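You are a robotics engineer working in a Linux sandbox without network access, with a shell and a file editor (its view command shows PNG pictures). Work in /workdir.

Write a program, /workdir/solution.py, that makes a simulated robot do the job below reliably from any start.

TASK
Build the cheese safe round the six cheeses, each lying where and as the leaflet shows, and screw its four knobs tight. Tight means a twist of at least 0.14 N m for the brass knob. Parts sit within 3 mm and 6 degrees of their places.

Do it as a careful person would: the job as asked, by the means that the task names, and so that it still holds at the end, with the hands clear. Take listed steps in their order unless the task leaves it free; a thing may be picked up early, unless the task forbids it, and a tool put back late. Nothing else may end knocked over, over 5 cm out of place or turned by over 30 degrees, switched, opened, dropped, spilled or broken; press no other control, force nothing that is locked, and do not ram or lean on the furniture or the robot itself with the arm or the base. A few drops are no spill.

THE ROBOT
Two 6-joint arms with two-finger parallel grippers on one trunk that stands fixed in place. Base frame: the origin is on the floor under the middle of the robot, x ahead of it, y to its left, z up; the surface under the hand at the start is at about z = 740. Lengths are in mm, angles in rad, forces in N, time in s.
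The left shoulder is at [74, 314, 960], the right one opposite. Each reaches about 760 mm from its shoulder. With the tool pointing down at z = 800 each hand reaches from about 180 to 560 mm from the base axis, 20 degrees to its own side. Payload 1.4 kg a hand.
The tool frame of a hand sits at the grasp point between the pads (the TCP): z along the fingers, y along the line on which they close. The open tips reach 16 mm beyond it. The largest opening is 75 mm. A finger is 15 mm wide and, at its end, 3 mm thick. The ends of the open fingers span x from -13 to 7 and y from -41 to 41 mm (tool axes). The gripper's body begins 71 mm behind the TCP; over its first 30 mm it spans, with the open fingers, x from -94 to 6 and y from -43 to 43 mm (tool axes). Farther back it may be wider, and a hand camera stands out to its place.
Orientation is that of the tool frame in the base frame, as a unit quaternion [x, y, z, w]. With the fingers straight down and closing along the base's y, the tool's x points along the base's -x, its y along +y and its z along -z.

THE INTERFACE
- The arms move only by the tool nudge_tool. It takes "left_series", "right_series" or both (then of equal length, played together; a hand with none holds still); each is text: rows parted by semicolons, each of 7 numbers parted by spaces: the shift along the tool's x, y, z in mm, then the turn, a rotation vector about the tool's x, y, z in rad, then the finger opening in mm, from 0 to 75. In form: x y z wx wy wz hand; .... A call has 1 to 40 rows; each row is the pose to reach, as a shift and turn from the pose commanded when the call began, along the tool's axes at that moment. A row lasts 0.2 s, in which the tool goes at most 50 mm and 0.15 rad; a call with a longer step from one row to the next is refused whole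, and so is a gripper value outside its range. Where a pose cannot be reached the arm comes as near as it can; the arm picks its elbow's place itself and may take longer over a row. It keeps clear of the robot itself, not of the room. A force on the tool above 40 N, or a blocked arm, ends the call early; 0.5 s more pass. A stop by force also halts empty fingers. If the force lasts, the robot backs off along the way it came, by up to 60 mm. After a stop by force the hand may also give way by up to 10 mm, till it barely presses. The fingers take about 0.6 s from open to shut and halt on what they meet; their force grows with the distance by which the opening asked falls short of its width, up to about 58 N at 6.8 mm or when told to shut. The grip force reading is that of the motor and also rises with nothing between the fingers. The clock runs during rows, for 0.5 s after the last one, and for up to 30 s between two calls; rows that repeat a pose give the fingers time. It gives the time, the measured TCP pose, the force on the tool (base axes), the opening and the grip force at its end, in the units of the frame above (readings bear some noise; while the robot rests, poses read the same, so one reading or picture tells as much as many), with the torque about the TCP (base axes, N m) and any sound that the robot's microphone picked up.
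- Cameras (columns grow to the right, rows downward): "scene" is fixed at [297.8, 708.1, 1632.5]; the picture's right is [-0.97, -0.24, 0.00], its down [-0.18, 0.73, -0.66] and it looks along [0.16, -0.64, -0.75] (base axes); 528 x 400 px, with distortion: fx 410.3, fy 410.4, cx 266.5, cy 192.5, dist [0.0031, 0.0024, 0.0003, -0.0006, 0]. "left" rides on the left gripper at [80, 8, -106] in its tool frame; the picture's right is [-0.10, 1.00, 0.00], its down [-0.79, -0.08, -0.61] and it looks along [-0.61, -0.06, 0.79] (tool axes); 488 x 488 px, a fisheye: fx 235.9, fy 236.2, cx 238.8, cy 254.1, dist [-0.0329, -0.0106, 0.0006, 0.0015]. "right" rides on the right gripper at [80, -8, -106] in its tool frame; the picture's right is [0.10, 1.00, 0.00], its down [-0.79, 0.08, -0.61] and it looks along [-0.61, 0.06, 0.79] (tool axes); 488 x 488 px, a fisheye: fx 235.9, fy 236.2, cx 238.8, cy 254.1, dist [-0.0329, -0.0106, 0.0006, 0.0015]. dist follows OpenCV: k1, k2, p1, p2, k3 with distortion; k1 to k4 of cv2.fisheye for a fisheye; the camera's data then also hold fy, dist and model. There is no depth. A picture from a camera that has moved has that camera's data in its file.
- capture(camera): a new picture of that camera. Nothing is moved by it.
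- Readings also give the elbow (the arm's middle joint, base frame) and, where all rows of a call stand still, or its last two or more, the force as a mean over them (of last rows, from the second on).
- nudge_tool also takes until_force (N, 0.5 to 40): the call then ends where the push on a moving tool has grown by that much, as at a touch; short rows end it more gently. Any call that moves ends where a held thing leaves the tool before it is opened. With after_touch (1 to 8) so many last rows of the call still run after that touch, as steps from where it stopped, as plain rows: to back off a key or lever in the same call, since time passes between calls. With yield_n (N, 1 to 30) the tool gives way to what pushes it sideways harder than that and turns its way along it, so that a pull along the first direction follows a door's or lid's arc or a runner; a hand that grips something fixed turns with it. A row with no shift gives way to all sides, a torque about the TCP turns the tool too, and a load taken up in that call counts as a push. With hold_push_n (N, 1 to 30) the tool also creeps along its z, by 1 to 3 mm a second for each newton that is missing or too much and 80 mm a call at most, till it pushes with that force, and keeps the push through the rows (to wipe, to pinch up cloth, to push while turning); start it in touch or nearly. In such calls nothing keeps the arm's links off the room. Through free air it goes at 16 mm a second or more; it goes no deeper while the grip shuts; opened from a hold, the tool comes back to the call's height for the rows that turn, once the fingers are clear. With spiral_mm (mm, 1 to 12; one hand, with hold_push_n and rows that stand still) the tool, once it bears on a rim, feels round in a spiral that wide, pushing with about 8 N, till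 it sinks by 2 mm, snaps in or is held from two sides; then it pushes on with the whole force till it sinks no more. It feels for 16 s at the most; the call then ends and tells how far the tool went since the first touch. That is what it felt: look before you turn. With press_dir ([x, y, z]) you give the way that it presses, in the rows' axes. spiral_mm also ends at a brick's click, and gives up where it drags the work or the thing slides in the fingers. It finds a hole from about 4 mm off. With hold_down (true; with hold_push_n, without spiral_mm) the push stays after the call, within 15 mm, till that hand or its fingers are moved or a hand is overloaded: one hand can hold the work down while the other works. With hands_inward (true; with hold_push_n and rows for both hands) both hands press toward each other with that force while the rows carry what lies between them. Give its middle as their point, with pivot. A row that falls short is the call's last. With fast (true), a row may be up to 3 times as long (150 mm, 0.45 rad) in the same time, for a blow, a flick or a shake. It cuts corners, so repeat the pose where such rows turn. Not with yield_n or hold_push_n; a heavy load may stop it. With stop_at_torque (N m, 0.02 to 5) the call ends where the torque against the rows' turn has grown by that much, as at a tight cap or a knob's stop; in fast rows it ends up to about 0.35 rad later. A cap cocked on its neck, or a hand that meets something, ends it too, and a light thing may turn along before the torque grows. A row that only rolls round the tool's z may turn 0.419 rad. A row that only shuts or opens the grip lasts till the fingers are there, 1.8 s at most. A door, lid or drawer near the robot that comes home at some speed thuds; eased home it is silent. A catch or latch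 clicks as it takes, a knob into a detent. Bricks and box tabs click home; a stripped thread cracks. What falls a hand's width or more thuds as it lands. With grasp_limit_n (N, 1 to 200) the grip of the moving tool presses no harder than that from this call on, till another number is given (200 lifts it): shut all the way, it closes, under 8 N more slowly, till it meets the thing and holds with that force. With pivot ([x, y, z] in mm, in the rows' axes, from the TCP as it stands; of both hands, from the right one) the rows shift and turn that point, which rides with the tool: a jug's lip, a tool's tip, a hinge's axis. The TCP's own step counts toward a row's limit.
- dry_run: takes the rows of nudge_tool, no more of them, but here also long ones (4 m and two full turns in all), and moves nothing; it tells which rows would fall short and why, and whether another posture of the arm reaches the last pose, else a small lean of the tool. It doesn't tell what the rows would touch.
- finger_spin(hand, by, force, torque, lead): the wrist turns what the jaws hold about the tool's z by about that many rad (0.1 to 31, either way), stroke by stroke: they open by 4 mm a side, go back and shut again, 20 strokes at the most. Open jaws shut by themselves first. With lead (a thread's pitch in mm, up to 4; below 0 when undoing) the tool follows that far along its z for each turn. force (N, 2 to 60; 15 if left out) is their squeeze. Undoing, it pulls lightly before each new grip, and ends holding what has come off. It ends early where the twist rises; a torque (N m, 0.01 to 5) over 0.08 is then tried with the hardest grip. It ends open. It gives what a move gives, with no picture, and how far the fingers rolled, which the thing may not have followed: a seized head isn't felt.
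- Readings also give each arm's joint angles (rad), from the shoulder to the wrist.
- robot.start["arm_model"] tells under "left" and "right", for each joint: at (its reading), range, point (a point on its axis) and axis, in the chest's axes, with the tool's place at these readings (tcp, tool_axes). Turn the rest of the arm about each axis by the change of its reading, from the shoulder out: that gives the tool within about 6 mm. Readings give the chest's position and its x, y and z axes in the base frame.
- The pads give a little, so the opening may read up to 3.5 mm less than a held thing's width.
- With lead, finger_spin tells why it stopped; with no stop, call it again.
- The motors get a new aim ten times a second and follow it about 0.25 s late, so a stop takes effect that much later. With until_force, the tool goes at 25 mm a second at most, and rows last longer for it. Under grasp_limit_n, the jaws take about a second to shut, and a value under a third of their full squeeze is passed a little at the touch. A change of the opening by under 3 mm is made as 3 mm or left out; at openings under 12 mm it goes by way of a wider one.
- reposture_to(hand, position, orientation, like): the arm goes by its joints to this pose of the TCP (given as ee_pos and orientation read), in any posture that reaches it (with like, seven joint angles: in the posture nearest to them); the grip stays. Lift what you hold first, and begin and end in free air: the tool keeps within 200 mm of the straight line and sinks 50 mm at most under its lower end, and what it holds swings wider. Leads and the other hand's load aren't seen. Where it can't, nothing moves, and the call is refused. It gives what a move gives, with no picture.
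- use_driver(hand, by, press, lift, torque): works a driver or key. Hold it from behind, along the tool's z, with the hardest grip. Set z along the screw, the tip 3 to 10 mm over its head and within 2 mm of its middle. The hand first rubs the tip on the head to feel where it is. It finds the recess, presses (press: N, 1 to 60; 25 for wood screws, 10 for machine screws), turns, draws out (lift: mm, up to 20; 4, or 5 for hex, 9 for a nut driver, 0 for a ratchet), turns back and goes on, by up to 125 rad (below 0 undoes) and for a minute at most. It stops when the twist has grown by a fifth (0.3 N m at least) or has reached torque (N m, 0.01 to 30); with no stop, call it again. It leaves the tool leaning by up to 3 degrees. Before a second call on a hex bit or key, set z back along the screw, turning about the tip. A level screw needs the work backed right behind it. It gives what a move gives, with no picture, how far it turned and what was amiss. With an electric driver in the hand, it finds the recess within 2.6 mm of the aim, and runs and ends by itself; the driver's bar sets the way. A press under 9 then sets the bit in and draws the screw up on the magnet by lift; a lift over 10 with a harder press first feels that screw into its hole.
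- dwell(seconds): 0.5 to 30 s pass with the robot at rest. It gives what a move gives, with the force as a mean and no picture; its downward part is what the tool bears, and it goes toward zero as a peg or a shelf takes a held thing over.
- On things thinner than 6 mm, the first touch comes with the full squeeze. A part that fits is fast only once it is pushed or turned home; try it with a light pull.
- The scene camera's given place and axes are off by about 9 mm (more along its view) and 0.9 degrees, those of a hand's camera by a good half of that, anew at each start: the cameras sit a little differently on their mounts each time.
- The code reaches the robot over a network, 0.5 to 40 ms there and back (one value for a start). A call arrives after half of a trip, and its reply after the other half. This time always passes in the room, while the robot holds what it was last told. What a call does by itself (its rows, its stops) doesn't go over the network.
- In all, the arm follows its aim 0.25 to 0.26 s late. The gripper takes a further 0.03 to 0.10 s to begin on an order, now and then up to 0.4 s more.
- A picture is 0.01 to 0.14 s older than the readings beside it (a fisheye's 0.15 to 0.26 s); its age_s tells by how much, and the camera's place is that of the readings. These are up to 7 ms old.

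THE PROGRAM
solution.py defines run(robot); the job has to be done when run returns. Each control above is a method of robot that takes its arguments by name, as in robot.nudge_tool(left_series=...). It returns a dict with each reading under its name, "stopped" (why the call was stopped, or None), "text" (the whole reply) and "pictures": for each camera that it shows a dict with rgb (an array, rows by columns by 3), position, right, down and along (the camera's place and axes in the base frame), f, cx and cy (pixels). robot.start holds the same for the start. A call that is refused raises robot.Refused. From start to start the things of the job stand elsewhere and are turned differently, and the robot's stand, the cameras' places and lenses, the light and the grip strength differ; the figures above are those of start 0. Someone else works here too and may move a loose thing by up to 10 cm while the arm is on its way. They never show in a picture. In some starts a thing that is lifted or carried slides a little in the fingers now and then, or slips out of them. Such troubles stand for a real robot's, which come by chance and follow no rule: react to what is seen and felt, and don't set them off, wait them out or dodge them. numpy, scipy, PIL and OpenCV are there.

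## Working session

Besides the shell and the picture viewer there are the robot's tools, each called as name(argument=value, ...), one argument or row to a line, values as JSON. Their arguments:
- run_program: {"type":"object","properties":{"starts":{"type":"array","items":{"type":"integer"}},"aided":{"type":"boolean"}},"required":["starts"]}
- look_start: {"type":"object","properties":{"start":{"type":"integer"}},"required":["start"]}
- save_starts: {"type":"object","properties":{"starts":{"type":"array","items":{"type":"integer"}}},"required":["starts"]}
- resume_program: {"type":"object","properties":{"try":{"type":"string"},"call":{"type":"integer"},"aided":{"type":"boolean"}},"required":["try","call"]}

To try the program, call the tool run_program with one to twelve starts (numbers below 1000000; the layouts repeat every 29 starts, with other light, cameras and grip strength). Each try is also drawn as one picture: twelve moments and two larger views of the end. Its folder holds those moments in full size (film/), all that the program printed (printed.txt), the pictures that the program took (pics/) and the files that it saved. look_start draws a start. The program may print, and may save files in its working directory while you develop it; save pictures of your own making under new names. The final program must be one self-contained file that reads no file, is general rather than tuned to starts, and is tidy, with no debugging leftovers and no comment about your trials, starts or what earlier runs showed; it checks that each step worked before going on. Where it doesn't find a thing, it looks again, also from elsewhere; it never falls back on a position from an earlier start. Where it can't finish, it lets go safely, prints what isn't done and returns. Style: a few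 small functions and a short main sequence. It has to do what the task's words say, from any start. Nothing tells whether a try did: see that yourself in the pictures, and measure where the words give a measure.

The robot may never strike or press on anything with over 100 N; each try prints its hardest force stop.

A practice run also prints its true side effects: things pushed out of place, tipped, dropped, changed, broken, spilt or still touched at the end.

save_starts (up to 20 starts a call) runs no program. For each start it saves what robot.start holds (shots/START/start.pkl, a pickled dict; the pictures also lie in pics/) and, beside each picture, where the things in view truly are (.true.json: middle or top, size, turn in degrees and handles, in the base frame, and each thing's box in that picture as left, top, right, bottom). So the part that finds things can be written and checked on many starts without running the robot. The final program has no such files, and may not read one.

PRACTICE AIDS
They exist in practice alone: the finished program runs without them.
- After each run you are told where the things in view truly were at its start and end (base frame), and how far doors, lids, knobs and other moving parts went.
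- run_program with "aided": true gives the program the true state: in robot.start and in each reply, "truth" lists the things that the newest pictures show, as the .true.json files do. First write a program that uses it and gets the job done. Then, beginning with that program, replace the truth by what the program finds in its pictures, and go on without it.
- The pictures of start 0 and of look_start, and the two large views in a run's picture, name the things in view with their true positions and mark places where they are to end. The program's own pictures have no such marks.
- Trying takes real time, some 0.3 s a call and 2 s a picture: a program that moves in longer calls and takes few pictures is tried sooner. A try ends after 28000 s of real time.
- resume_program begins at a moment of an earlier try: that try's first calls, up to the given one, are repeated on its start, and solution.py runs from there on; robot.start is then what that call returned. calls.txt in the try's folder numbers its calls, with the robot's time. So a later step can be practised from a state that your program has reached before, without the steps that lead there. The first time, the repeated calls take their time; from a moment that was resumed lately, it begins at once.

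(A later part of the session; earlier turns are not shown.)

```bash
cd /workdir && cat src/d_find.py
```

```text
# ---------------------------------------------------------------- finding things

CELL = 3.0
GRID = np.stack(np.meshgrid(np.arange(90, 880, CELL), np.arange(-760, 690, CELL), indexing="ij"), -1)
TURNS = {"knob": 12, "white": 12, "yellow": 12, "square": 4, "pyramid": 4, "heart": 1, "post": 1}  # else two look alike
NEAR_TURNS = {"post": 4, "post rack": 2, "panel rack": 2}  # so many turns look nearly alike
FALLS = {  # how a thing can lie other than upright: tipped by so many degrees, after a turn by so many
    "knob": [(90, 0), (180, 0)], "white": [(90, 0)], "yellow": [(90, 0)], "square": [(90, 0)],
    "pyramid": [(113, 0), (180, 0)], "heart": [(90, 45), (90, 270)], "log": [(a, 0) for a in range(60, 181, 24)],
    "post": [(30, 0), (60, 0), (90, 0)], **dict.fromkeys(PANELS, [(25, 90), (55, 90), (90, 90)])}
Guess = namedtuple("Guess", "pose sigma bonus")
Offer = namedtuple("Offer", "worth match kind guess pose")


def cells(P):
    """The cells of the grid under some points."""
    index = np.int32((P[..., :2] - GRID[0, 0]) / CELL + 0.5).clip(0, np.array(GRID.shape[:2]) - 1)
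    return index[..., 0], index[..., 1]


def covered(things, T=None):
    """The cells under some things, or under one in another pose."""
    mask = np.zeros(GRID.shape[:2], np.uint8)
    for thing in things:
        corners = np.column_stack(cells(apply(thing.pose() if T is None else T, thing.shape.box))[::-1])
        cv2.fillConvexPoly(mask, cv2.convexHull(np.int32(corners)), 1)
    return mask > 0


def distances(mask):
    """How far each cell of the grid lies inside a mask."""
    return cv2.distanceTransform(np.uint8(mask), cv2.DIST_L2, 3) * CELL


def heights(things):
    """A map of how high the table and the tops of some things are."""
    tops = np.full(GRID.shape[:2], TABLE)
    for thing in things:
        top = apply(thing.pose(), thing.shape.solids[0].rings[-1, 0])[2] if thing.kind in SLABS else thing.top()
        tops = np.maximum(tops, top * (distances(covered([thing])) > 5))
    return tops


def resting(shape, R=np.eye(3)):
    """The pose in which a turned shape touches the plane z = 0, with its middle over the origin."""
    return pose(-np.append((R @ shape.middle)[:2], (shape.cloud @ R[2]).min()), R)


def toppled(shape, T, ground):
    """A pose set down on uneven ground as it is, and, if that lowers it, tilted as far as it would fall."""
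    turns = np.vstack([(0, 0), *(disc(a * DEG, n=16) for a in range(3, 41, 3))])
    poses = np.array([pose(apply(T, shape.middle), rot((a, b, 0)) @ T[:3, :3]) for a, b in turns]) @ pose(-shape.middle)
    P = placed(shape.cloud, poses)
    lift = (ground[cells(P)] - P[..., 2]).max(1)
    return [shifted(poses[k], lift[k] * EZ) for k in sorted({0, (lift + 4 * np.hypot(*turns.T)).argmin()})]


def painted(picture, bodies):
    """The paint of each pixel that these bodies or the other arm cover, the last on top; elsewhere 0."""
    C, paints = picture.arm.camera.pose(), np.zeros(picture.raw.shape[:2], np.uint8)
    clouds = [(apply(inv(C) @ b.pose(), s.rings.reshape(-1, 3)), s.paint) for b in bodies for s in b.shape.solids]
    for arm in picture.arm.belief.arms:
        if arm is not picture.arm:
            centres, radius = link_balls(*arm.links()[:2])
            clouds += [(c + radius * np.vstack([np.eye(3), -np.eye(3)]), PAINT["vague"]) for c in apply(inv(C), centres)]
    for X, paint in clouds:
        if np.linalg.norm(X.mean(0)) > 50 and X[:, 2].min() > -40:
            X = X[::len(X) // 40 + 1]
            cv2.fillConvexPoly(paints, cv2.convexHull(np.int32(picture.project((X[:, None] + X).reshape(-1, 3)))), paint)
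    return cv2.dilate(paints, np.ones((3, 3)))


def like_paint(tones, paint, x=np.inf):
    mean, sigma = np.split(TONES[paint] + shade(x) * (1, 1, 1, 0.5, 1, 1), 2, -1)
    return 1 / (1 + (np.sum(((tones - mean) / sigma / (1.8, 1.3, 1.3)) ** 2, -1) / 6) ** 2)


def like_table(tones, clear):
    """How much each pixel looks like the table, in the light or in shadow."""
    blues = tones[clear & (np.abs(tones[..., 1] + 0.3) < 0.12) & (tones[..., 0] > 4)]
    light, blue, green = np.median(np.vstack([blues, TONES[PAINT["table"], :3]]), 0)
    dark = 10 / np.exp(tones[..., 0])
    misfit = ((np.maximum(tones[..., 1] - blue * (1 - dark + 10 / np.exp(light)), 0) / (0.08 + 0.3 * dark)) ** 2
              + ((tones[..., 2] - green) / (0.04 + 0.2 * dark)) ** 2 + (np.maximum(tones[..., 0] - light, 0) / 0.25) ** 4)
    return 1 / (1 + (misfit / 4) ** 2)


def top_view(thing, rest):
    """Marks (x, y, height, paint) on a resting thing and its riders as seen from above, and on the table round it."""
    cloud = apply(rest, thing.shape.points)
    low, high = cloud.min(0)[:2] - 14, cloud.max(0)[:2] + 14
    step = np.clip((high - low).max() / 60, 1, 3)
    xy = np.stack(np.meshgrid(*(np.arange(a, b, step) for a, b in zip(low, high)), indexing="ij"), -1)
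    height, paint = np.zeros(xy.shape[:2]), np.zeros(xy.shape[:2], np.uint8)
    rays = unit(np.dstack([xy, np.full(xy.shape[:2], -1e5)])).reshape(-1, 3)
    for part in thing.with_riders():
        T = inv(part.pose()) @ thing.pose() @ inv(rest)
        for solid in part.shape.solids:
            z = 1e5 + (solid.hit(apply(T, 1e5 * EZ), rays @ T[:3, :3].T)[0] * rays[:, 2]).reshape(height.shape)
            paint[z > height], height = solid.paint, np.maximum(height, z)
    depth, away = (cv2.distanceTransform(np.uint8(m), cv2.DIST_L2, 3) * step for m in (paint > 0, paint == 0))
    marks, some = np.dstack([xy, np.round(height / 8) * 8, paint]), np.random.default_rng(0).permutation
    rim = (depth > 2) & ((depth < 10) | (paint == PAINT["mat"]) | (height > 100))
    rim &= (paint != PAINT["hole"]) & (paint != PAINT["vague"]) & ((paint != PAINT["brass"]) | (height.max() < 100))
    inside = np.vstack([some(marks[(paint == p) & rim])[:60] for p in np.unique(paint[rim])])
    around = some(marks[(away > 3) & (away < 9)])[:50]
    around[:, 2] = np.round(min(cloud[:, 2].max(), 56) / 12) * 8
    return ([(x, y, z, int(p)) for x, y, z, p in group] for group in (inside, around))


class Overhead:
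    """Maps from above: how much each spot, at a given height, looks like a given paint in some pictures.

    Known things are left out, but for slabs that something may lie on: where these are bare, they count as table.
    """

    def __init__(self, pictures):
        bodies = pictures[0].arm.belief.bodies()
        standing = [b for b in bodies if not isinstance(b.parent, Linkage)]
        slabs = [b for b in standing if b.kind in SLABS]
        self.ground, self.tops, self.views, self.maps = heights(slabs), heights(standing), [], {}
        for picture in pictures:
            C, tones = picture.recall().arm.camera.pose(), picture.tones(picture.rgb)
            clear = picture.shows(np.moveaxis(np.indices(tones.shape[:2]), 0, 2))
            clear &= painted(picture, [b for b in bodies if b not in slabs]) == 0
            paints = painted(picture, sorted(slabs, key=Frame.top))
            bare = np.maximum(like_table(tones, clear), np.minimum(1.5 * like_paint(tones, paints), 0.85) * (paints > 0))
            self.views.append((picture, C, np.float32(np.dstack([tones, bare, clear]))))

    def likeness(self, paint, height):
        if (paint, height) not in self.maps:
            total, weights = 0.005 * (paint == PAINT["table"]), 0.01
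            for picture, C, layers in self.views:
                X = np.float32(apply(inv(C), np.dstack([GRID, self.ground + height])))
                far, seen = np.linalg.norm(X, axis=2), cv2.remap(layers, np.float32(picture.project(X)), None, 1)
                weight, table = seen[..., 4] * (350 / far) ** 3 * (C[2, 3] - TABLE) / far, seen[..., 3]
                like = (1.4 * table if paint == PAINT["table"]
                        else (1 - table ** 2) * like_paint(seen[..., :3], paint, GRID[:, :1, 0]))
                total, weights = total + weight * like, weights + weight
            self.maps[paint, height] = np.float32(np.minimum(total / weights, 1))
        return self.maps[paint, height]

    def table_top(self, things):
        """Where the table's top is, with all that lies on it."""
        seen = cv2.morphologyEx(np.uint8(self.likeness(PAINT["table"], 0) > 0.5), cv2.MORPH_OPEN, np.ones((3, 3)))
        _, labels, stats, _ = cv2.connectedComponentsWithStats(seen)
        top = (labels == 1 + stats[1:, -1].argmax()) | covered(things)
        ends = top[:, np.abs(GRID[0, :, 1]) > 470].sum(1)  # between the ends, the robot's stand is as blue as the table
        top[:np.flatnonzero(ends[:100] < ends[100:150].mean() / 2).max(initial=0) + 1] = top[:, [0, -1]] = False
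        return cv2.morphologyEx(np.pad(np.uint8(top), 20), cv2.MORPH_CLOSE, np.ones((35, 35)))[20:-20, 20:-20] > 0

    def candidates(self, thing, allowed, count, fall=(0, 0)):
        """The poses at which the maps look most like the thing, upright or fallen, and how much they do."""
        rest = resting(thing.shape, rot(fall[0] * DEG * EY) @ rot(fall[1] * DEG * EZ))
        inside, around = top_view(thing, rest)
        folds = 1 if fall[0] % 180 else TURNS.get(thing.kind, 2)
        yaws = np.arange(0, 360 / folds if folds < 12 else 1, 4 if np.ptp(thing.shape.box, axis=0).max() > 120 else 12) * DEG

        def match(marks, yaw):
            total = np.zeros(np.add(GRID.shape[:2], 120), np.float32)
            for x, y, height, paint in marks:
                i, j = 60 - np.round(rot(yaw * EZ)[:2, :2] @ (x, y) / CELL).astype(int)
                total[i:i + len(GRID), j:j + GRID.shape[1]] += self.likeness(paint, height)
            return total[60:-60, 60:-60] / len(marks)
        scores = np.empty((len(yaws), *allowed.shape), np.float32)
        for k, yaw in enumerate(yaws):
            scores[k] = (match(inside, yaw) * match(around, yaw)) ** 2 * allowed
        for _ in range(count):
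            k, i, j = np.unravel_index(scores.argmax(), scores.shape)
            if scores[k, i, j] > 0.02:
                yield flat(*GRID[i, j], self.ground[i, j], yaws[k]) @ rest, scores[k, i, j]
            turn = np.abs(np.angle(np.exp(1j * folds * (yaws - yaws[k])))) / folds
            scores[turn < 0.5, max(i - 5, 0):i + 6, max(j - 5, 0):j + 7] = 0

    def standing(self, thing, count, sigma=lying(3, 5)):
        """Guesses at where a thing stands upright on the table."""
        others = [t for t in thing.belief.things if t.known and t.parent is None]
        table = self.table_top(others)
        free = ~covered(others) & (np.cumsum(table.any(1))[:, None] > 10 if thing.kind in SLABS else table)
        return [Guess(T, sigma, 0.3 * likeness) for T, likeness in self.candidates(thing, free, count + 3)]

    def anywhere(self, thing, count, allowed):
        """Guesses at where and how a thing has come to lie."""
        falls = [(0, 0)] + FALLS.get(thing.kind, [])
        found = [option for fall in falls for option in self.candidates(thing, allowed, count, fall)]
        found += [(flat(*(T[:2, 3] + aside), 0, yaw_of(T)), 0) for T in thing.trail[-1:] for aside in [0, *disc(10, n=6)]]
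        guesses = []
        for T, likeness in found:
            bonus = 0.1 * likeness - 0.03 * (T[2, 2] < 0.9)
            poses = toppled(thing.shape, T, self.tops)
            if likeness or not poses[1:]:
                guesses.append(Guess(T if likeness else poses[0], lying(4, 6), bonus))
            if poses[1:]:
                guesses += [Guess(leaning, spread(4, 4, 4, 8, 8, 6), bonus - 0.04) for leaning in poses]
        return guesses


def try_pose(thing, guess, pictures):
    """Fits a thing from a guessed pose in the pictures that show it best, and tells how well it matched."""
    T, group, worth = guess.pose, thing.with_riders(), []
    thing.put(None, T, guess.sigma, flat(*apply(T, thing.shape.middle)[:2], T[2, 3], yaw_of(T)))
    for picture in pictures:
        far = np.linalg.norm(picture.recall().arm.camera.pose()[:3, 3] - T[:3, 3])
        worth.append(edges_in_view(picture, group) / far ** 2)
    best = [pictures[i] for i in np.argsort(worth)[::-1][:3] if worth[i] > 0]
    effort = (12, 12) if guess.sigma[0] > 10 else (7, 5)
    return overall([score for picture in best for score in fit(picture.recall(), group, *effort).values()])


def offers_for(thing, guesses, pictures):
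    """How well each guess turns out, the best first; the belief stays as it was."""
    belief, offers = thing.belief, []
    for guess in guesses:
        saved = belief.mean.copy(), belief.cov.copy()
        match = try_pose(thing, guess, pictures)
        offers.append(Offer(match + guess.bonus, match, thing.kind, guess, thing.pose()))
        (belief.mean, belief.cov), thing.known = saved, False
    return sorted(offers, key=lambda offer: -offer.worth)


def improved(thing, offers, pictures):
    """Tries the best offers again, turned and shifted, for things that look nearly the same then."""
    def variants(offers, asides):
        return [o.guess._replace(pose=o.pose @ flat(*aside, 0, 2 * np.pi * k / n))
                for o in offers for aside in asides for k in range(n)]
    n = NEAR_TURNS.get(thing.kind, 0)
    for step in range(5 * bool(n and offers)):
        before = offers[0]
        guesses = variants(offers[:1], disc(14, n=6)) if step > 1 else variants(offers[:4 - 2 * step], [(0, 0)])
        offers = sorted(offers + offers_for(thing, guesses, pictures), key=lambda offer: -offer.worth)
        if step and offers[0].match > 0.7 or step > 1 and offers[0].worth < before.worth + 0.02:
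            break
    return offers


def find(things, pictures, least, guesser=Overhead.standing, **options):
    """Looks for things in some pictures; the best matches claim their places first."""
    for thing in things:
        thing.known = False
    if not things or not pictures:
        return
    overhead, offers = Overhead(pictures), []
    for kind in dict.fromkeys(t.kind for t in things):
        thing, *more = [t for t in things if t.kind == kind]
        guesses = guesser(overhead, thing, 1 + len(more), **options)
        offers += improved(thing, offers_for(thing, guesses, pictures), pictures)
    for offer in sorted(offers, key=lambda offer: -offer.worth):
        thing = next((t for t in things if t.kind == offer.kind and not t.known), None)
        rivals = [t.middle() for t in things[0].belief.things if t.known and (t in things or t.kind == offer.kind)]
        if thing and offer.match > least and all(np.linalg.norm(p - apply(offer.pose, thing.shape.middle)) > 19 for p in rivals):
            try_pose(thing, offer.guess, pictures)
    note("  offers", [(o.kind, round(o.match, 2), o.pose[:3, 3].round(), round(np.arccos(o.pose[2, 2] * .99999) / DEG), round(yaw_of(o.pose) / DEG)) for o in sorted(offers, key=lambda o: -o[0])[:5] if len(things) < 4])
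```

```bash
cd /workdir && for s in 17 23 25 26 28; do echo "=== $s"; grep -E "EXP|SEARCH|DRAG|under|dragged|PICK|TROUBLE|Traceback|PRINT" runs/049_start$s/notes.txt | uniq | sed 's/array//g; s/  */ /g' | grep -v "890\. " | cut -c1-120 | head -24; done
```

```text
=== 17
[ 38 98] EXP DROP short 14 [452. 196.8 825.7 1.1 2. -83.5]
[ 43 109] SEARCH short [452. 197. 740.] [464.7 223.7 759.8 -0.1 -0.1 94. ] 0.16
[ 49 153] SEARCH short [465. 224. 814.] close [465.9 225.6 759.5 -0.1 -0.1 93.4] 0.11
[ 50 153] EXP TRUE [(([467., 226., 814.]), [760.0, 868.0], -87.0), (([521., 261., 800.]), [746.0, 854.0], -92.0)] [466. 
[ 50 153] PICK short 5.69 left tilt 20.0 w 8 [465.9 225.6] 0.11 -> [531. 437. 740. 0. 0. 180.] 0.26 20.0
[ 69 198] EXP OK
[ 83 218] EXP DROP short 8 [507.3 233.8 802. 1.7 2.8 -88.2]
[ 88 227] SEARCH short [507. 234. 760.] [208.2 167.8 737.8 36.5 10.3 67.4] 35.67
[ 94 277] SEARCH short [233. 148. 782.] close
[ 98 297] SEARCH short [518. 259. 760.] [225.9 194.4 747. 30.9 7.9 67.3] 30.02
[ 104 325] SEARCH short [246. 177. 794.] close
[ 108 344] SEARCH short [480. 150. 740.] [221.2 266.1 735.7 15.5 12.8 88.9] 18.11
[ 115 376] SEARCH short [238. 264. 787.] close
[ 119 397] SEARCH short [507. 234. 760.] [225.5 131.3 741.7 19.6 19.6 88.7] 24.94
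[ 125 444] SEARCH short [248. 131. 791.] close
[ 129 465] SEARCH short [518. 259. 760.] [228.6 170. 745.6 23. 20. 87.5] 27.52
[ 135 493] SEARCH short [253. 168. 794.] close
[ 136 493] EXP TRUE [(([535., 438., 794.]), [740.0, 848.0], 0.0), (([539., 255., 805.]), [754.0, 857.0], -92.0)] [541. 6
[ 136 493] EXP NOT DONE the short is nowhere to be seen
=== 23
[ 41 101] EXP DROP short 10 [505.6 189.5 918.4 11.5 21.1 -77. ]
[ 46 112] SEARCH short [506. 190. 740.] [431.9 503.2 743.4 55.2 -0.2 -0.2] 55.25
[ 52 157] SEARCH short [432. 459. 774.] close [519.3 186. 740.1 12.1 -12.7 -85.5] 15.93
[ 53 157] EXP TRUE [(([505., 190., 793.]), [740.0, 846.0], -86.0), (([637., 173., 800.]), [746.0, 854.0], -86.0)] [504. 
[ 53 157] PICK short 7.23 left tilt -0.89 w 8.0 [519.3 186. ] 15.93 -> [426. 353. 740. 0. 0. -60.] 0.26 -0.0
[ 73 205] EXP OK
[ 73 205] PICK knob 5.43 left tilt 39.97 w 22.0 [540. 253.6] 0.06 -> [ 384. -214. 740.1 0. 0. 0. ] 0.26 40.0
[ 129 300] EXP DROP short 10 [581.4 147. 854.5 1.4 0.5 -71.6]
[ 134 306] SEARCH short [581. 147. 760.] [595.3 164. 759.6 -0. -0. 109.4] 0.04
[ 140 348] SEARCH short [595. 164. 814.] close [594.6 163.8 759.2 0.2 -0.1 109.4] 0.17
[ 141 348] EXP TRUE [(([426., 354., 794.]), [740.0, 848.0], 120.0), (([595., 165., 814.]), [760.0, 868.0], -71.0)] [595.
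[ 141 348] PICK short 6.3 left tilt 39.83 w 8 [594.6 163.8] 0.17 -> [552. 395. 740. 0. 0. 180.] 0.26 40.0
[ 160 388] EXP OK
[ 173 407] EXP DROP long 18 [537.1 130.2 915.9 5.7 7.6 -50.2]
[ 179 423] SEARCH long [537. 130. 740.] [592.7 259.5 764.1 85.9 -32.7 -32.6] 90.23
[ 186 470] SEARCH long [557. 219. 764.] close [604.8 275.4 763.4 85.4 -32.4 -32.3] 89.75
[ 187 470] EXP TRUE [(([566., 237., 765.]), [760.0, 770.0], -41.0), (([684., 194., 800.]), [746.0, 854.0], -71.0)] [569.
[ 187 470] PICK short 6.15 left tilt 20.1 w 8 [425.9 353.7] 0.24 -> [405. 416. 740. 0. 0. 60.] 0.26 20.0
[ 206 510] PICK long 14.03 left tilt -12.42 w 18.43 [604.8 275.4] 89.75 -> [ 447. -340. 740. 0. 0. -60.] 0.26 70.0
[ 212 524] under [ 0.3 0. 0.4 -0. -0.1 0. ] [-0.7 -0.76 0.01] raise 40.0 of 40.0
[ 230 553] EXP OK
[ 250 590] TROUBLE the long is out of reach
[ 270 624] TROUBLE the long is out of reach
[ 270 624] EXP NOT DONE a step failed time and again
=== 25
[ 39 101] EXP DROP short 16 [ 449.2 132.3 891.7 -21.8 -2.6 -153.9]
[ 45 116] SEARCH short [449. 132. 740.] [493.4 148.3 762.1 84.1 22.7 23.8] 86.25
[ 52 167] SEARCH short [520. 102. 766.] close [494. 147.8 763.4 84.4 22.8 23.9] 86.58
[ 53 167] EXP TRUE [(([521., 102., 767.]), [760.0, 775.0], -149.0), (([553., 260., 800.]), [746.0, 854.0], -95.0)] [521.
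[ 53 167] PICK short 14.74 right tilt 30.91 w 25.41 [494. 147.8] 86.58 -> [ 321. -298. 740. 0. 0. 60.] 0.26 24.4
[ 58 195] under [ 0.2 0.2 0.5 -0.1 0. 0.2] [-0.02 0.49 -0.04] raise 25.0 of 50.0
[ 69 215] TROUBLE something is in the way of the right hand
[ 75 230] TROUBLE stopped in row 5 (right hand): the held thing left the tool; the commanded pose is now the measured on
[ 80 240] SEARCH short [ 324. -286. 740.] [ 330. -275.9 743.9 82.2 -43.4 -43.4] 89.99
[ 86 288] SEARCH short [ 285. -306. 744.] close [ 329. -276.1 743.3 82.7 -43.5 -43.3] 90.49
[ 86 288] EXP NOT DONE a panel lies so that it can't be taken
[ 101 332] EXP DROP short 18 [ 469.4 135.4 864.8 -19.4 -4.8 -163.6]
[ 106 342] SEARCH short [469. 135. 740.] [194. 85.3 747.2 51.6 13.6 45.1] 51.89
[ 113 394] SEARCH short [221. 52. 780.] close
[ 117 412] SEARCH short [555. 261. 760.] [499.4 161.9 768.7 85. 27.6 30.3] 87.98
[ 123 436] SEARCH short [532. 119. 771.] close [500.6 157.9 764.1 84. 27.1 28.2] 87.09
[ 124 436] EXP TRUE [(([ 290., -307., 744.]), [740.0, 748.0], 125.0), (([532., 114., 767.]), [760.0, 774.0], -144.0)] [5
[ 124 436] PICK short 13.73 right tilt 20.27 w 13.63 [500.6 157.9] 87.09 -> [ 573. -424. 740. 0. 0. 0.] 0.26 33.83
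[ 131 465] under [ 1.4 -1.4 0.7 0.1 0. 0.3] [0.85 0.4 0.73] raise 15.0 of 30.0
[ 149 488] EXP OK
[ 183 542] EXP DROP long 7 [554.4 258.3 797. -0.1 1. -76.3]
[ 188 552] SEARCH long [554. 258. 760.] [561.5 267.1 746.2 -3.1 2.3 -77.1] 3.58
[ 194 594] SEARCH long [565. 268. 800.] close [562.4 267.1 746.2 -2.6 1.8 -77.1] 2.95
[ 195 594] EXP TRUE [(([562., 268., 800.]), [746.0, 854.0], -76.0), (([595., 277., 800.]), [746.0, 854.0], -77.0)] [562.
=== 26
[ 39 100] EXP DROP short 16 [476. 216.2 827. 8.8 16.3 -73.3]
[ 44 111] SEARCH short [476. 216. 760.] [475.7 248.5 761.6 19.9 18.5 84.4] 24.77
[ 50 155] SEARCH short [498. 247. 811.] close [477.3 248. 760.2 18.5 17.5 84. ] 23.21
[ 51 155] EXP TRUE [(([500., 245., 811.]), [760.0, 863.0], -95.0), (([536., 260., 800.]), [746.0, 854.0], -107.0)] [499.
[ 51 155] PICK short 12.06 right tilt 59.55 w 8.0 [477.3 248. ] 23.21 -> [ 594. -193. 740. 0. 0. 0.] 0.26 70.0
[ 71 206] EXP OK
[ 75 221] TROUBLE something is in the way of the left hand
[ 89 246] EXP DROP short 9 [ 512.1 227.7 806.1 -0.8 -1.7 -119.6]
[ 94 254] SEARCH short [512. 228. 760.] [ 523.4 242. 759.8 0.1 -0.1 -111.7] 0.09
[ 100 299] SEARCH short [523. 242. 814.] close [ 523.1 242.6 759.5 -0.2 -0.2 -111.9] 0.24
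[ 101 299] EXP TRUE [(([ 596., -192., 794.]), [740.0, 848.0], -180.0), (([525., 242., 814.]), [760.0, 868.0], -112.0)] [
[ 101 299] PICK short 5.49 left tilt 19.78 w 8 [523.1 242.6] 0.24 -> [426. 479. 740. 0. 0. 180.] 0.26 20.0
[ 109 324] TROUBLE stopped in row 5 (left hand): the held thing left the tool; the commanded pose is now the measured on
[ 114 333] SEARCH short [522. 241. 760.] [414.2 281.3 763.6 76.6 58.1 57.2] 90.77
[ 120 378] SEARCH short [466. 267. 763.] close [414.4 280.9 764. 76.6 58.2 56.8] 90.9
[ 120 378] DRAG left [23.02 39.86 0. ] 12.42
[ 129 410] dragged [22.75 36.73 -0.9 ] [ 3.88 8.32 -3.96] [-2.5, -2.6, 4.5]
[ 131 412] PICK post 5.66 left tilt 19.81 w 26.0 [396.1 371.1] 0.19 -> [300. 542. 755. 0. 0. 90.] 0.26 20.0
[ 151 442] PICK short 14.35 left tilt -15.71 w 25.41 [429.9 307.2] 90.76 -> [405. 500. 740. 0. 0. 120.] 0.26 12.7
[ 157 453] under [0.1 0.2 0. 0.1 0. 0.3] [-0.07 0.33 0.77] raise 37.5 of 50.0
[ 161 459] TROUBLE the short is not where it should be
[ 166 469] SEARCH short [534. 277. 760.] [441.1 308.5 763.8 77.3 55. 55. ] 90.02
[ 172 515] SEARCH short [492. 291. 764.] close [440.7 309. 762.3 77.3 55. 54.8] 90.07
[ 172 515] PICK short 16.49 left tilt -12.77 w 18.43 [440.7 309. ] 90.07 -> [405. 500. 740. 0. 0. 120.] 0.26 15.19
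=== 28
[ 41 99] EXP DROP short 15 [ 537.1 134.9 878.2 -3. -2.6 -144. ]
[ 46 107] SEARCH short [537. 135. 740.] [ 608.7 57. 766.9 25.1 -64.2 -124.5] 54.59
[ 52 148] SEARCH short [579. 89. 798.] close
[ 56 165] SEARCH short [622. 284. 760.] [ 659.1 67. 743.3 30.7 -59.3 -113.9] 55.09
[ 62 184] SEARCH short [623. 93. 774.] close
[ 66 202] SEARCH short [480. 150. 740.] [ 628.8 81.5 744.4 31.3 -109.3 -109. ] 90.11
[ 72 225] SEARCH short [600. 127. 744.] close [ 626.7 86.7 767.1 33.2 -108.5 -104.6] 91.62
[ 73 225] EXP TRUE [(([597., 131., 767.]), [760.0, 774.0], -144.0), (([661., 266., 800.]), [746.0, 854.0], -116.0)] [595
[ 73 225] PICK log 6.39 right tilt 39.87 w 32 [465. 145.7] 0.13 -> [ 405. -235. 740. -0. -0. -90.] 0.26 40.0
[ 86 268] TROUBLE the log has slid too far in the fingers
[ 102 298] SEARCH log [ 403. -258. 740.] [ 392.2 -252.3 754.7 22.2 81.9 -24.8] 83.99
[ 108 323] SEARCH log [ 405. -260. 756.] close [ 392.9 -252.3 751.3 21.8 79.9 -24.9] 82.0
[ 108 323] PICK short 11.51 right tilt -5.46 w 13.63 [626.4 88.8] 91.3 -> [ 510. -592. 740. 0. 0. 0.] 0.26 82.0
[ 112 342] under [-0.1 -0.2 -0.2 -0.2 0.1 0.2] [ 0.49 -0.26 -1.11] raise 15.0 of 30.0
[ 121 357] TROUBLE stopped in row 30 (right hand): the held thing left the tool; the commanded pose is now the measured 
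[ 126 367] SEARCH short [ 504. -581. 740.] [ 484.6 -579. 736.1 -1.7 4.8 7.1] 5.04
[ 132 408] SEARCH short [ 489. -577. 790.] close
[ 137 431] SEARCH short [626. 89. 740.] 
[ 141 444] SEARCH short [480. 150. 740.] [ 610.4 285.3 746.2 -16.6 10.2 -124.4] 15.82
[ 147 461] SEARCH short [625. 284. 798.] close [716.5 278.9 763.8 55.1 -87.9 -87.9] 90.03
[ 147 461] PICK log 18.17 right tilt 4.93 w 32 [ 393.7 -252.6] 81.7 -> [ 394.7 -235. 747.4 -73.2 -0.3 164.4] 48.0 4.6
[ 158 496] TROUBLE stopped in row 19 (right hand): the held thing left the tool; the commanded pose is now the measured 
[ 163 506] SEARCH log [ 372. -228. 740.] [ 366.8 -241.5 739.9 0. 0. 77.3] 0.04
[ 169 530] SEARCH log [ 367. -242. 754.] close [ 365.5 -241.7 739.6 0. -0. 76.9] 0.02
```

```bash
cd /workdir && cat rp.py; grep -n "^def " dev.py; sed -n '/^def snaps/,/^def /p' dev.py | head -30; sed -n '/^def overlay/,/^def /p' dev.py | head -30; grep -n -i "panel" src/b_shapes.py
```

```text
"""Replay helpers: pictures and readings of a run"""
from dev import *
import study2
class Replay:
    def __init__(s,run,start,name):
        s.job=ck(run,name,start); s.L={r['n']:r for r in log(run,start)}; s.P={r['n']:(last,f) for r,last,f in study2.pictures(run,start)}
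    def at(s,n):
        while 'left_width' not in s.L[n]: n-=1
        for a in s.job.arms: a.read(s.L[n])
    def pic(s,n):
        last,f=s.P[n]; arm=s.job.left if 'left' in os.path.basename(f) else s.job.right
        s.at(n); return take(arm,study2.load(f),last[arm.hand+'_width'])
    def truth(s,n,name): return [t for t in study2.things(s.L[n]) if name in t['name']]
5:def start(s): return pickle.load(open('/workdir/shots/%d/start.pkl'%s,'rb'))
6:def log(run,s='*'): return pickle.load(open(glob.glob('/workdir/runs/%03d_start%s/log.pkl'%(run,s))[0],'rb'))
7:def cam_pose(p): return pose(p["position"], np.column_stack([p["right"], p["down"], p["along"]]))
8:def truth(s):
14:def reading(r,h):
16:def world(r):
21:def take(arm,p,w=75.0):
23:def overlay(pic,bodies,scale=3,box=None,found=True):
33:def crop(pic,body,bodies=None,size=480):
38:def true_pose(t):
40:def from_truth(b,T):
46:def shots(L):
52:def retake(arms,h,p,last):
56:def pixel_rays(pic,uv):
60:def paint_samples(pic):
66:def log(run,s='*'):
74:def note(*a):
76:def rdir(run,s='*'): return glob.glob('/workdir/runs/%03d_start%s'%(run,s))[0]
77:def ck(run,name,s='*'): return restore(rdir(run,s)+'/ck_%s.pkl'%name)
78:def snaps(run,ns,s='*',cols=3,size=520,kinds=None,dots=True,half=None):
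89:def plan_view(job,k=.6):
def snaps(run,ns,s='*',cols=3,size=520,kinds=None,dots=True,half=None):
    ims=[]
    for n in ns:
        j,rows=pickle.load(open(rdir(run,s)+'/snaps/%04d.pkl'%n,'rb')); im=(255*(cv2.imdecode(j,1)/255.)**.7).astype(np.uint8)
        sel=[r[1] for r in rows if (r[0] in kinds if kinds else not r[0].startswith('finger'))] or [np.array([[0,0],[487,487.]])]
        uv=np.vstack(sel); c=(uv.min(0)+uv.max(0))/2; r=half or int(min(243,(uv.max(0)-uv.min(0)).max()/2+25)); c=np.clip(c,r,488-r).astype(int); k=size/(2*r)
        im=cv2.resize(im[c[1]-r:c[1]+r,c[0]-r:c[0]+r],(size,size),interpolation=cv2.INTER_CUBIC)
        for kind,uv,w in rows*dots:
            for p,ww in zip(uv,w): cv2.circle(im,tuple((((p-c+r+.5)*k-.5)*16).astype(int)),18,(0,255,0) if ww>.5 else (0,0,255),-1,cv2.LINE_AA,4)
        ims.append(im[::-1,::-1].copy())
    montage(ims,cols,labels=ns)
def plan_view(job,k=.6):
def overlay(pic,bodies,scale=3,box=None,found=True):
    im=(255*(pic.raw[...,::-1]/255.)**.75).astype(np.uint8)
    if box is None: box=(0,0,488,488)
    x0,y0,x1,y1=box
    im=cv2.resize(im[y0:y1,x0:x1],None,fx=scale,fy=scale,interpolation=cv2.INTER_CUBIC)
    for b,(i,s) in visible_edges(pic,bodies).items():
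        uv,n,J=edge_geometry(pic,b,i); o,w=search_edges(pic,uv,n,s,np.full(len(i),.7))
        for p,ww in zip(uv,w):
            cv2.circle(im,tuple((((p-(x0,y0)+.5)*scale-.5)*16).astype(int)),16 if scale<5 else 24,(0,255,0) if ww>.5 else (0,0,255),-1,cv2.LINE_AA,4)
    return im[::-1,::-1].copy()
def crop(pic,body,bodies=None,size=480):
101:POST_HEIGHT, TENON, STUD, PANEL_HEIGHT, ROOF_THICK = 110, 15, 22, 108, 10
102:POST_SLOTS, PANEL_SLOTS = (-75, -25, 25, 75), (-57, -19, 19, 57)
118:def panel_shape(half, bar=13, stile=14):
119:    return Shape([prism("pine", rect(stile / 2, 4, s * (half - stile / 2)), 0, PANEL_HEIGHT) for s in (-1, 1)]
120:                 + [prism("pine", rect(half - stile, 4), z, z + bar) for z in (0, PANEL_HEIGHT - bar)]
121:                 + [prism("vague", rect(half - stile, 0.3), bar, PANEL_HEIGHT - bar)], 5)
188:    "base": base_shape(), "post": post_shape(), "short": panel_shape(67), "long": panel_shape(92),
193:    "panel rack": rack_shape((102.5, 76), RACK_TOP, [rect(94.6, 5, 0, y) for y in PANEL_SLOTS], 6),
197:PANELS = ("short", "long")
198:SLABS = ("base", "shelf", "roof", "post rack", "panel rack")  # things on whose flat tops others can come to lie
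```

```bash
cd /workdir && sed -n '/^class Picture/,$p' src/c_belief.py; sed -n '/^class Solid/,/^def rect/p' src/b_shapes.py
```

```text
class Picture:
    """A fisheye picture, with the readings of both arms at its time."""

    def __init__(self, data, arm):
        self.arm, self.readings = arm, [(a.q, a.width) for a in arm.belief.arms]
        self.focal, self.centre = np.array([data["f"], data["fy"]]), np.array([data["cx"] + 1.3, data["cy"] + 0.3])
        self.dist, self.raw = data["dist"], data["rgb"]
        self.rgb = cv2.GaussianBlur(self.raw.astype(np.float32), (0, 0), 0.6)
        tones = tone(self.rgb[20:230:3, 60:430:3]).reshape(-1, 3)
        arm.tints.append(np.percentile(tones[tones[:, 0] >= np.median(tones[:, 0]), 1], 20))
        self.cast = np.array([0, np.median(arm.tints) + 0.29, 0])

    def recall(self):
        """Sets the arms' models as they stood for this picture."""
        for arm, reading in zip(self.arm.belief.arms, self.readings):
            arm.set_reading(*reading)
        return self

    def project(self, X):
        r = np.hypot(X[..., 0], X[..., 1]) + 1e-9
        angle = np.arctan2(r, X[..., 2])
        bent = angle * np.polyval([*self.dist[::-1], 1], np.minimum(angle, 1.5) ** 2)
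        return X[..., :2] * (bent / r)[..., None] * self.focal + self.centre

    def shows(self, uv):
        return np.linalg.norm(uv - 243.5, axis=-1) < 233

    def tones(self, rgb):
        return tone(rgb) - self.cast * np.clip((252 - rgb.max(-1, keepdims=True)) / 20, 0, 1)

    def colours(self, uv):
        return cv2.remap(self.rgb, uv.astype(np.float32), None, cv2.INTER_CUBIC).clip(0, 255)


def cast_rays(picture, rays, owner=None, solid=None):
    """Distance, paint and upward share of the normal of what each ray meets first, its own solid aside."""
    belief, eye = picture.arm.belief, picture.arm.camera.pose()[:3, 3]
    depth = np.where(rays[:, 2] < -0.05, (TABLE - eye[2]) / np.minimum(rays[:, 2], -0.05), 1e4)
    on_table = belief.table[cells(eye + depth[:, None] * rays)]
    paint, upward = np.where(on_table, PAINT["table"], PAINT["vague"]), np.ones(len(rays))
    for body in belief.bodies():
        T = body.pose()
        origin, local = apply(inv(T), eye), rays @ T[:3, :3]
        for k, s in enumerate(body.shape.solids):
            to_centre = s.centre - origin
            near = np.maximum(local @ to_centre, 0) ** 2 > to_centre @ to_centre - s.radius ** 2
            near = np.flatnonzero(near if owner is None else near & ((owner != id(body)) | (solid != k)))
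            if len(near):
                t, normal = s.hit(origin, local[near])
                first = (t < depth[near]) & (t > 30)  # nearer than that is only the camera's own housing
                near = near[first]
                depth[near], paint[near], upward[near] = t[first], s.paint, normal[first] @ T[2, :3]
    for arm in belief.arms:
        if arm is not picture.arm:
            centres, radius = link_balls(*arm.links()[:2])
            t = rays @ (centres - eye).T
            t = np.where((t > 0) & (np.sum((centres - eye) ** 2, 1) - t ** 2 < radius ** 2), t, np.inf).min(1)
            paint[t < depth] = PAINT["vague"]
            depth = np.minimum(depth, t)
    return depth, paint, upward


def shade(x):
    """What is added to tones and their spreads so far ahead of the robot, whose shadow may fall there."""
    return np.multiply.outer(np.clip((260 - x) / 50, 0, 1), (-0.7, 0, 0, 0.6, 0.1, 0.04))


def expected(paint, upward, P):
    tones = TONES[paint] + shade(P[:, 0]) * ((P[:, 2] < TABLE + 80) & (paint != PAINT["black"]))[:, None]
    tones[:, 0] -= np.where(paint == PAINT["black"], 0, 0.7 * (1 - np.clip(upward, 0, 1)))
    return tones


def distinct(sides):
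    """Whether the tones on the two sides of each edge differ enough to be sure that it shows."""
    return np.linalg.norm((sides[:, 0, :3] - sides[:, 1, :3]) / (0.3, 0.3, 0.15), axis=1) > 1


def visible_edges(picture, bodies, faint=False):
    """For each body, the edge points in view and the tones expected on their left and right."""
    C, rows = picture.arm.camera.pose(), []
    for body in bodies:
        T, s = body.pose(), body.shape
        to_eye = apply(inv(T), C[:3, 3]) - s.points
        far = np.linalg.norm(to_eye, axis=1)
        left, right = np.sum(s.left * to_eye, 1) / far, np.sum(s.right * to_eye, 1) / far
        use = (np.maximum(left, right) > 0) & (s.crease | (np.minimum(left, right) < 0)) & (far < 750)
        use &= picture.shows(picture.project(apply(inv(C) @ T, s.points))) & (s.paint != PAINT["vague"])
        i = np.flatnonzero(use)
        rows.append((i, np.full(len(i), id(body)), s.solid[i], s.paint[i], -unit(to_eye[i]) @ T[:3, :3].T, far[i],
                     np.column_stack([left[i], right[i]]), np.column_stack([s.left[i], s.right[i]]).reshape(-1, 2, 3) @ T[2, :3]))
    index, owner, solid, paint, rays, far, facing, upward = map(np.concatenate, zip(*rows))
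    depth, behind, behind_up = cast_rays(picture, rays, owner, solid)
    sides = np.stack([expected(np.where(faces, paint, behind), np.where(faces, up, behind_up), C[:3, 3] + (rays.T * far).T)
                      for faces, up in zip(facing.T > 0, upward.T)], 1)
    sliver = (facing.min(1) > 0) & (facing.min(1) < 0.12)
    seen = (depth > far - 2.0) & (distinct(sides) | faint) & ~sliver
    seen &= (behind != PAINT["vague"]) | (depth > far + 10) | (facing.min(1) > 0)
    return {b: (index[m], sides[m]) for b in bodies for m in [seen & (owner == id(b))] if m.sum() >= 6}


def edges_in_view(picture, bodies):
    return sum(len(index) for index, _ in visible_edges(picture, bodies).values())


def edge_geometry(picture, body, index):
    """Where edge points fall in the picture, the edges' normals there, and how they shift with a twist of the body."""
    C, T = picture.arm.camera.pose(), body.pose()
    X = apply(T, body.shape.points[index])
    seen = apply(inv(C), X)
    uv = picture.project(seen)
    slope = (picture.project(seen[:, None] + 0.01 * C[:3, :3]) - uv[:, None]) / 0.01
    along = unit(np.einsum("ni,nij->nj", body.shape.along[index] @ T[:3, :3].T, slope))
    normal = along[:, ::-1] * (-1, 1)
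    g = np.einsum("nij,nj->ni", slope, normal)
    return uv, normal, np.hstack([g, np.cross(X, g)])


def search_edges(picture, uv, normal, sides, sigma):
    """The likeliest edge on each normal: its offset in pixels and the belief in it."""
    reach = int(2.5 * sigma.max()) + 2
    steps = np.arange(-2 * reach - 4, 2 * reach + 5) / 2
    profile = picture.colours(uv[:, None] + steps[:, None] * normal[:, None])
    tones, steps = picture.tones(profile), steps[4:-4]
    rise = np.linalg.norm(profile[:, 2:] - profile[:, :-2], axis=2)
    before, here, after = rise[:, 2:-4], rise[:, 3:-3], rise[:, 4:-2]
    offset = steps + 0.25 * np.clip((after - before) / np.maximum(2 * here - before - after, 1e-6), -1, 1)
    offset -= 0.2 * np.tanh(2 * (tones[:, :-8, 0] - tones[:, 8:, 0]))
    strength = (here / (profile[:, 4:-4].mean(2) + 25) / 0.1) ** 2
    misfit = sum(np.minimum((((t - sides[:, k, None, :3]) / sides[:, k, None, 3:]) ** 2).sum(2), 9)
                 for k, t in enumerate((tones[:, :-8], tones[:, 8:])))
    chance = ((here > before) & (here >= after)) * strength / (1 + strength) * np.exp(-misfit / 4)
    chance *= np.exp(-0.5 * (offset / sigma[:, None]) ** 2)
    best = np.arange(len(uv)), chance.argmax(1)
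    return offset[best], chance[best] / (chance.sum(1) + 0.04)


def fit(picture, bodies, rounds=7, widest=12.0, jolt=0.0):
    """Fits the bodies' edges to the picture, updates the belief, and tells how well each body matched (0 to 1)."""
    belief, camera = picture.arm.belief, picture.arm.camera
    prior, scores, cov = belief.mean, {}, belief.cov
    belief.mean = prior + jolt
    for n in range(rounds):
        if n in (0, rounds // 2, rounds - 2):
            edges = visible_edges(picture, bodies, n == rounds - 2)
        H, pull, eye = np.zeros_like(cov), np.zeros_like(prior), camera.jacobian()
        for body, (index, sides) in edges.items():
            uv, normal, J = edge_geometry(picture, body, index)
            A = body.jacobian() - eye
            doubt = np.sqrt(np.maximum(np.sum(J @ (A @ belief.cov @ A.T) * J, 1), 0))
            sigma = np.hypot(0.7, np.minimum(doubt, widest) * max(0, 1 - n / (rounds - 2.0)) ** 2)
            offset, weight = search_edges(picture, uv, normal, sides, sigma)
            scores[body] = weight[distinct(sides)].sum() / max(distinct(sides).sum(), 1), distinct(sides).sum()
            weight *= min(1, 25 / (weight.sum() + 1e-6)) / (0.6 * sigma) ** 2
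            H += A.T @ (J.T * weight) @ J @ A
            pull += A.T @ (J.T @ (weight * offset))
        cov = np.linalg.solve(np.eye(len(H)) + belief.cov @ H, belief.cov)
        belief.mean = prior + cov @ (pull + H @ (belief.mean - prior))
    belief.cov = (cov + cov.T) / 2
    return scores


def overall(scores):
    return sum(match * n for match, n in scores) / (sum(n for _, n in scores) + 3)


def best_fit(picture, bodies, tries, enough=0.7):
    """Fits from several starting points, drawn from the belief, till one matches well."""
    belief, rng, results = picture.arm.belief, np.random.default_rng(0), []
    mean, cov = belief.mean, belief.cov
    while len(results) < tries and not (results and results[-1][0] > enough):
        belief.mean, belief.cov = mean, cov
        jolt = rng.multivariate_normal(0 * mean, cov, check_valid="ignore") if results else 0.0
        scores = fit(picture, bodies, 12, 8 if results else 12, jolt)
        results.append((overall(scores.values()), belief.mean, belief.cov))
    match, belief.mean, belief.cov = max(results, key=lambda result: result[0])
    return match


class Solid:
    """A body lofted through counter-clockwise outlines at rising heights; one outline alone makes a marking."""

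    def __init__(self, paint, *levels, at=np.eye(4)):
        self.paint = PAINT[paint]
        self.rings = apply(at, [np.column_stack([outline, np.full(len(outline), z)]) for z, outline in levels])
        self.up = at[:3, 2]
        corners = self.rings.reshape(-1, 3)
        hull = ConvexHull(corners if len(levels) > 1 else np.vstack([corners, corners - 0.1 * self.up]))
        self.planes = hull.equations[np.unique(hull.equations.round(3) + 0.0, axis=0, return_index=True)[1]]
        self.centre = (corners.min(0) + corners.max(0)) / 2
        self.radius = np.linalg.norm(corners - self.centre, axis=1).max()

    def edges(self):
        """Start, end, and the normals of the faces on the left and on the right of each edge."""
        ring, after = self.rings, np.roll(self.rings, -1, 1)
        walls = unit(np.cross(after[1:] - ring[:-1], ring[1:] - after[:-1]))
        cap = np.broadcast_to(self.up, ring[:1].shape)
        faces = np.concatenate([-cap, walls, cap])
        around = np.stack([ring, after, faces[1:], faces[:-1]], 2).reshape(-1, 4, 3)
        upward = np.stack([ring[:-1], ring[1:], np.roll(walls, 1, 1), walls], 2).reshape(-1, 4, 3)
        edges = np.concatenate([around, upward])
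        return edges[np.sum(np.cross(edges[:, 2], edges[:, 3]) * (edges[:, 1] - edges[:, 0]), 1) > -1e-6]

    def distance(self, P):
        return (P @ self.planes[:, :3].T + self.planes[:, 3]).max(-1)

    def hit(self, origin, rays):
        """How far each ray goes till it meets the body's hull, and the normal there."""
        along = rays @ self.planes[:, :3].T + 1e-12
        t = -(self.planes[:, :3] @ origin + self.planes[:, 3]) / along
        entry = np.where(along < 0, t, -np.inf)
        near = entry.max(1)
        met = (near > 0) & (near < np.where(along > 0, t, np.inf).min(1))
        return np.where(met, near, np.inf), self.planes[entry.argmax(1), :3]


def prism(paint, outline, low, high):
    return Solid(paint, (low, outline), (high, outline))


class Shape:
    """Solids with points spread along their edges."""

    def __init__(self, solids, step=4.0, sharp=0.8):
        self.solids, rows = solids, []
        for k, solid in enumerate(solids):
            for a, b, left, right in solid.edges():
                length = np.linalg.norm(b - a)
                n = max(int(length / step), int(length > 1.4))
                rows += [(*(a + (b - a) * (i + 0.5) / n), *unit(b - a), *left, *right, k) for i in range(n)]
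        rows = np.array(rows)
        for k, solid in enumerate(solids):
            aside = 0.4 * (rows[:, 6:9] - rows[:, 9:12])
            seam = np.minimum(solid.distance(rows[:, :3] + aside), solid.distance(rows[:, :3] - aside)) < 0
            same = [j != k and solids[j].paint == solid.paint for j in rows[:, 12].astype(int)]
            rows = rows[~(seam & same)]
        self.points, self.along, self.left, self.right = (rows[:, i:i + 3] for i in (0, 3, 6, 9))
        self.solid, self.crease = rows[:, 12].astype(int), np.sum(self.left * self.right, 1) < sharp
        self.paint = np.array([s.paint for s in solids])[self.solid]
        self.low, self.high = self.points.min(0), self.points.max(0)
        self.middle, self.box = (self.low + self.high) / 2, np.array([*itertools.product(*zip(self.low, self.high))])
        cloud = np.vstack([s.rings.reshape(-1, 3) for s in solids] + [self.points])
        self.cloud = cloud[np.unique(cloud // 5, axis=0, return_index=True)[1]]

    def distance(self, P):
        return np.min([s.distance(P) for s in self.solids if len(s.rings) > 1], 0)


CORNERS = rect(100.0, 75.0)
BASE_TOP, SHELF_TOP, RACK_TOP, POST_RACK_TOP = 24, 56, 20, 22
POST_HEIGHT, TENON, STUD, PANEL_HEIGHT, ROOF_THICK = 110, 15, 22, 108, 10
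POST_SLOTS, PANEL_SLOTS = (-75, -25, 25, 75), (-57, -19, 19, 57)


def base_shape():
    return Shape([prism("marble", rect(120, 95), 0, BASE_TOP)]
                 + [Solid("hole", (BASE_TOP + 0.1, rect(8.8, 8.8, *corner))) for corner in CORNERS]
                 + [Solid("mat", (BASE_TOP + 0.2, disc(24.9, x, n=28))) for x in (-52.3, 0, 52.3)], 5)


def post_shape(a=13, groove=4.9, floor=6.8):
    blocks = ((-a, -a, floor, floor), (floor, -a, a, -groove), (-a, floor, -groove, a), (groove, groove, a, a))
    return Shape([prism("teak", [(x, y), (X, y), (X, Y), (x, Y)], 0, POST_HEIGHT) for x, y, X, Y in blocks]
                 + [prism("teak", rect(7.5, 7.5), -TENON, 0),
                    prism("brass", disc(2.9, n=10), POST_HEIGHT, POST_HEIGHT + STUD)], 3.5)


def panel_shape(half, bar=13, stile=14):
    return Shape([prism("pine", rect(stile / 2, 4, s * (half - stile / 2)), 0, PANEL_HEIGHT) for s in (-1, 1)]
                 + [prism("pine", rect(half - stile, 4), z, z + bar) for z in (0, PANEL_HEIGHT - bar)]
                 + [prism("vague", rect(half - stile, 0.3), bar, PANEL_HEIGHT - bar)], 5)


def shelf_shape(under=SHELF_TOP - 11.6):
    return Shape([prism("pine", rect(85, 6.75, 0, y), under, SHELF_TOP) for y in np.linspace(-53.25, 53.25, 4)]
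                 + [prism("pine", rect(4.75, 60, x), under, SHELF_TOP) for x in (-80.25, 80.25)]
                 + [prism("pine", rect(5, 5, *corner), 0, under) for corner in rect(80, 55)], 5)


def roof_shape():
    return Shape([prism("teak", rect(116, 91), 0, ROOF_THICK),
                  Solid("pine", (ROOF_THICK, disc(11.8)), (34.4, disc(11.8)), (37, disc(9.2)))]
                 + [Solid("hole", (ROOF_THICK + 0.1, disc(4.5, *corner, n=12))) for corner in CORNERS], 5)


def drum(paint, r, height, foot=3.0):
    return Solid(paint, (0, disc(r - foot)), (foot, disc(r)), (height - 4, disc(r)), (height, disc(r - 4)))


def knob_shape():
    return Shape([drum("brass", 11, 22, 0.5), Solid("hole", (0.1, disc(3.3, n=10)), at=pose(R=DOWN))], 3)


def square_shape():
    face, side = rounded(20, 3.5), rounded(23, 6.5)
    return Shape([Solid("orange", (0, face), (3, side), (21.3, side), (24.3, face))], 3)


def pyramid_shape():
    foot = rounded(23.1, 6.1)
    return Shape([Solid("grey", (0, foot), (11.4, foot), (37.3, rounded(12, 3.1)))], 3, 0.94)


def heart_shape():
    t = -np.arange(32) * np.pi / 16
    y = 13 * np.cos(t) - 5 * np.cos(2 * t) - 2 * np.cos(3 * t) - np.cos(4 * t)
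    return Shape([prism("white", np.column_stack([24.8 * np.sin(t) ** 3, 1.556 * (y + 2.54)]), 0, 24)], 3)


def log_shape():
    face, side = (np.clip(disc(r, 0, 13, 14), (-99, 0), (99, 13 + r)) for r in (13.3, 16))
    return Shape([Solid("grey", (-36, face), (-33.3, side), (33.3, side), (36, face), at=pose(R=rot(np.pi / 2 * EX)))], 3)


def rack_shape(half, top, holes, step):
    return Shape([prism("pine", rect(*half), 0, top)] + [Solid("hole", (top + 0.1, hole)) for hole in holes], step)


def finger_shape(side):
    def level(z, near, thick):
        far, pad = -6.9 - 0.84 * (16 - z), 0.15 + 0.03 * (16 - z)
        outline = np.array([(far, pad), (near, pad), (near, thick), (far, thick)]) * (1, side)
        return z, outline[::side]
    tip, knuckle, root = level(16, 6, 2.8), level(-11.4, 6.25, 7.55), level(-40, 6.45, 19.2)
    return Shape([Solid("black", knuckle, tip), Solid("black", root, knuckle),
                  Solid("vague", level(-69, 7, 25), level(-52, 7, 25), level(-39, 6.45, 18.7))], 2.0)


def palm_shape():
    """The gripper's body, the wrist, and the camera on its bracket."""
    return Shape([prism("vague", rect(51, 45, -44), -90, -63), prism("vague", disc(32, -44, n=10), -280, -90),
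                  prism("vague", rect(15, 17, 89), -140, -122), prism("vague", rect(8, 15, 80), -122, -104),
                  prism("vague", rect(47, 5, 35), -140, -120)]
                 + [Solid("vague", (-62.5, rect(51, y, -44))) for y in (10, 28)], 6)


SHAPES = {
    "base": base_shape(), "post": post_shape(), "short": panel_shape(67), "long": panel_shape(92),
    "shelf": shelf_shape(), "roof": roof_shape(), "knob": knob_shape(),
    "white": Shape([drum("white", 23, 34)], 3), "yellow": Shape([drum("yellow", 23, 26)], 3),
    "square": square_shape(), "pyramid": pyramid_shape(), "heart": heart_shape(), "log": log_shape(),
    "post rack": rack_shape((100, 28), POST_RACK_TOP, [rect(8.8, 8.8, x) for x in POST_SLOTS], 5),
    "panel rack": rack_shape((102.5, 76), RACK_TOP, [rect(94.6, 5, 0, y) for y in PANEL_SLOTS], 6),
    "finger+": finger_shape(1), "finger-": finger_shape(-1), "palm": palm_shape()}
CHEESES = ("pyramid", "white", "yellow", "heart", "log", "square")
SMALL = CHEESES + ("knob",)
PANELS = ("short", "long")
SLABS = ("base", "shelf", "roof", "post rack", "panel rack")  # things on whose flat tops others can come to lie
```

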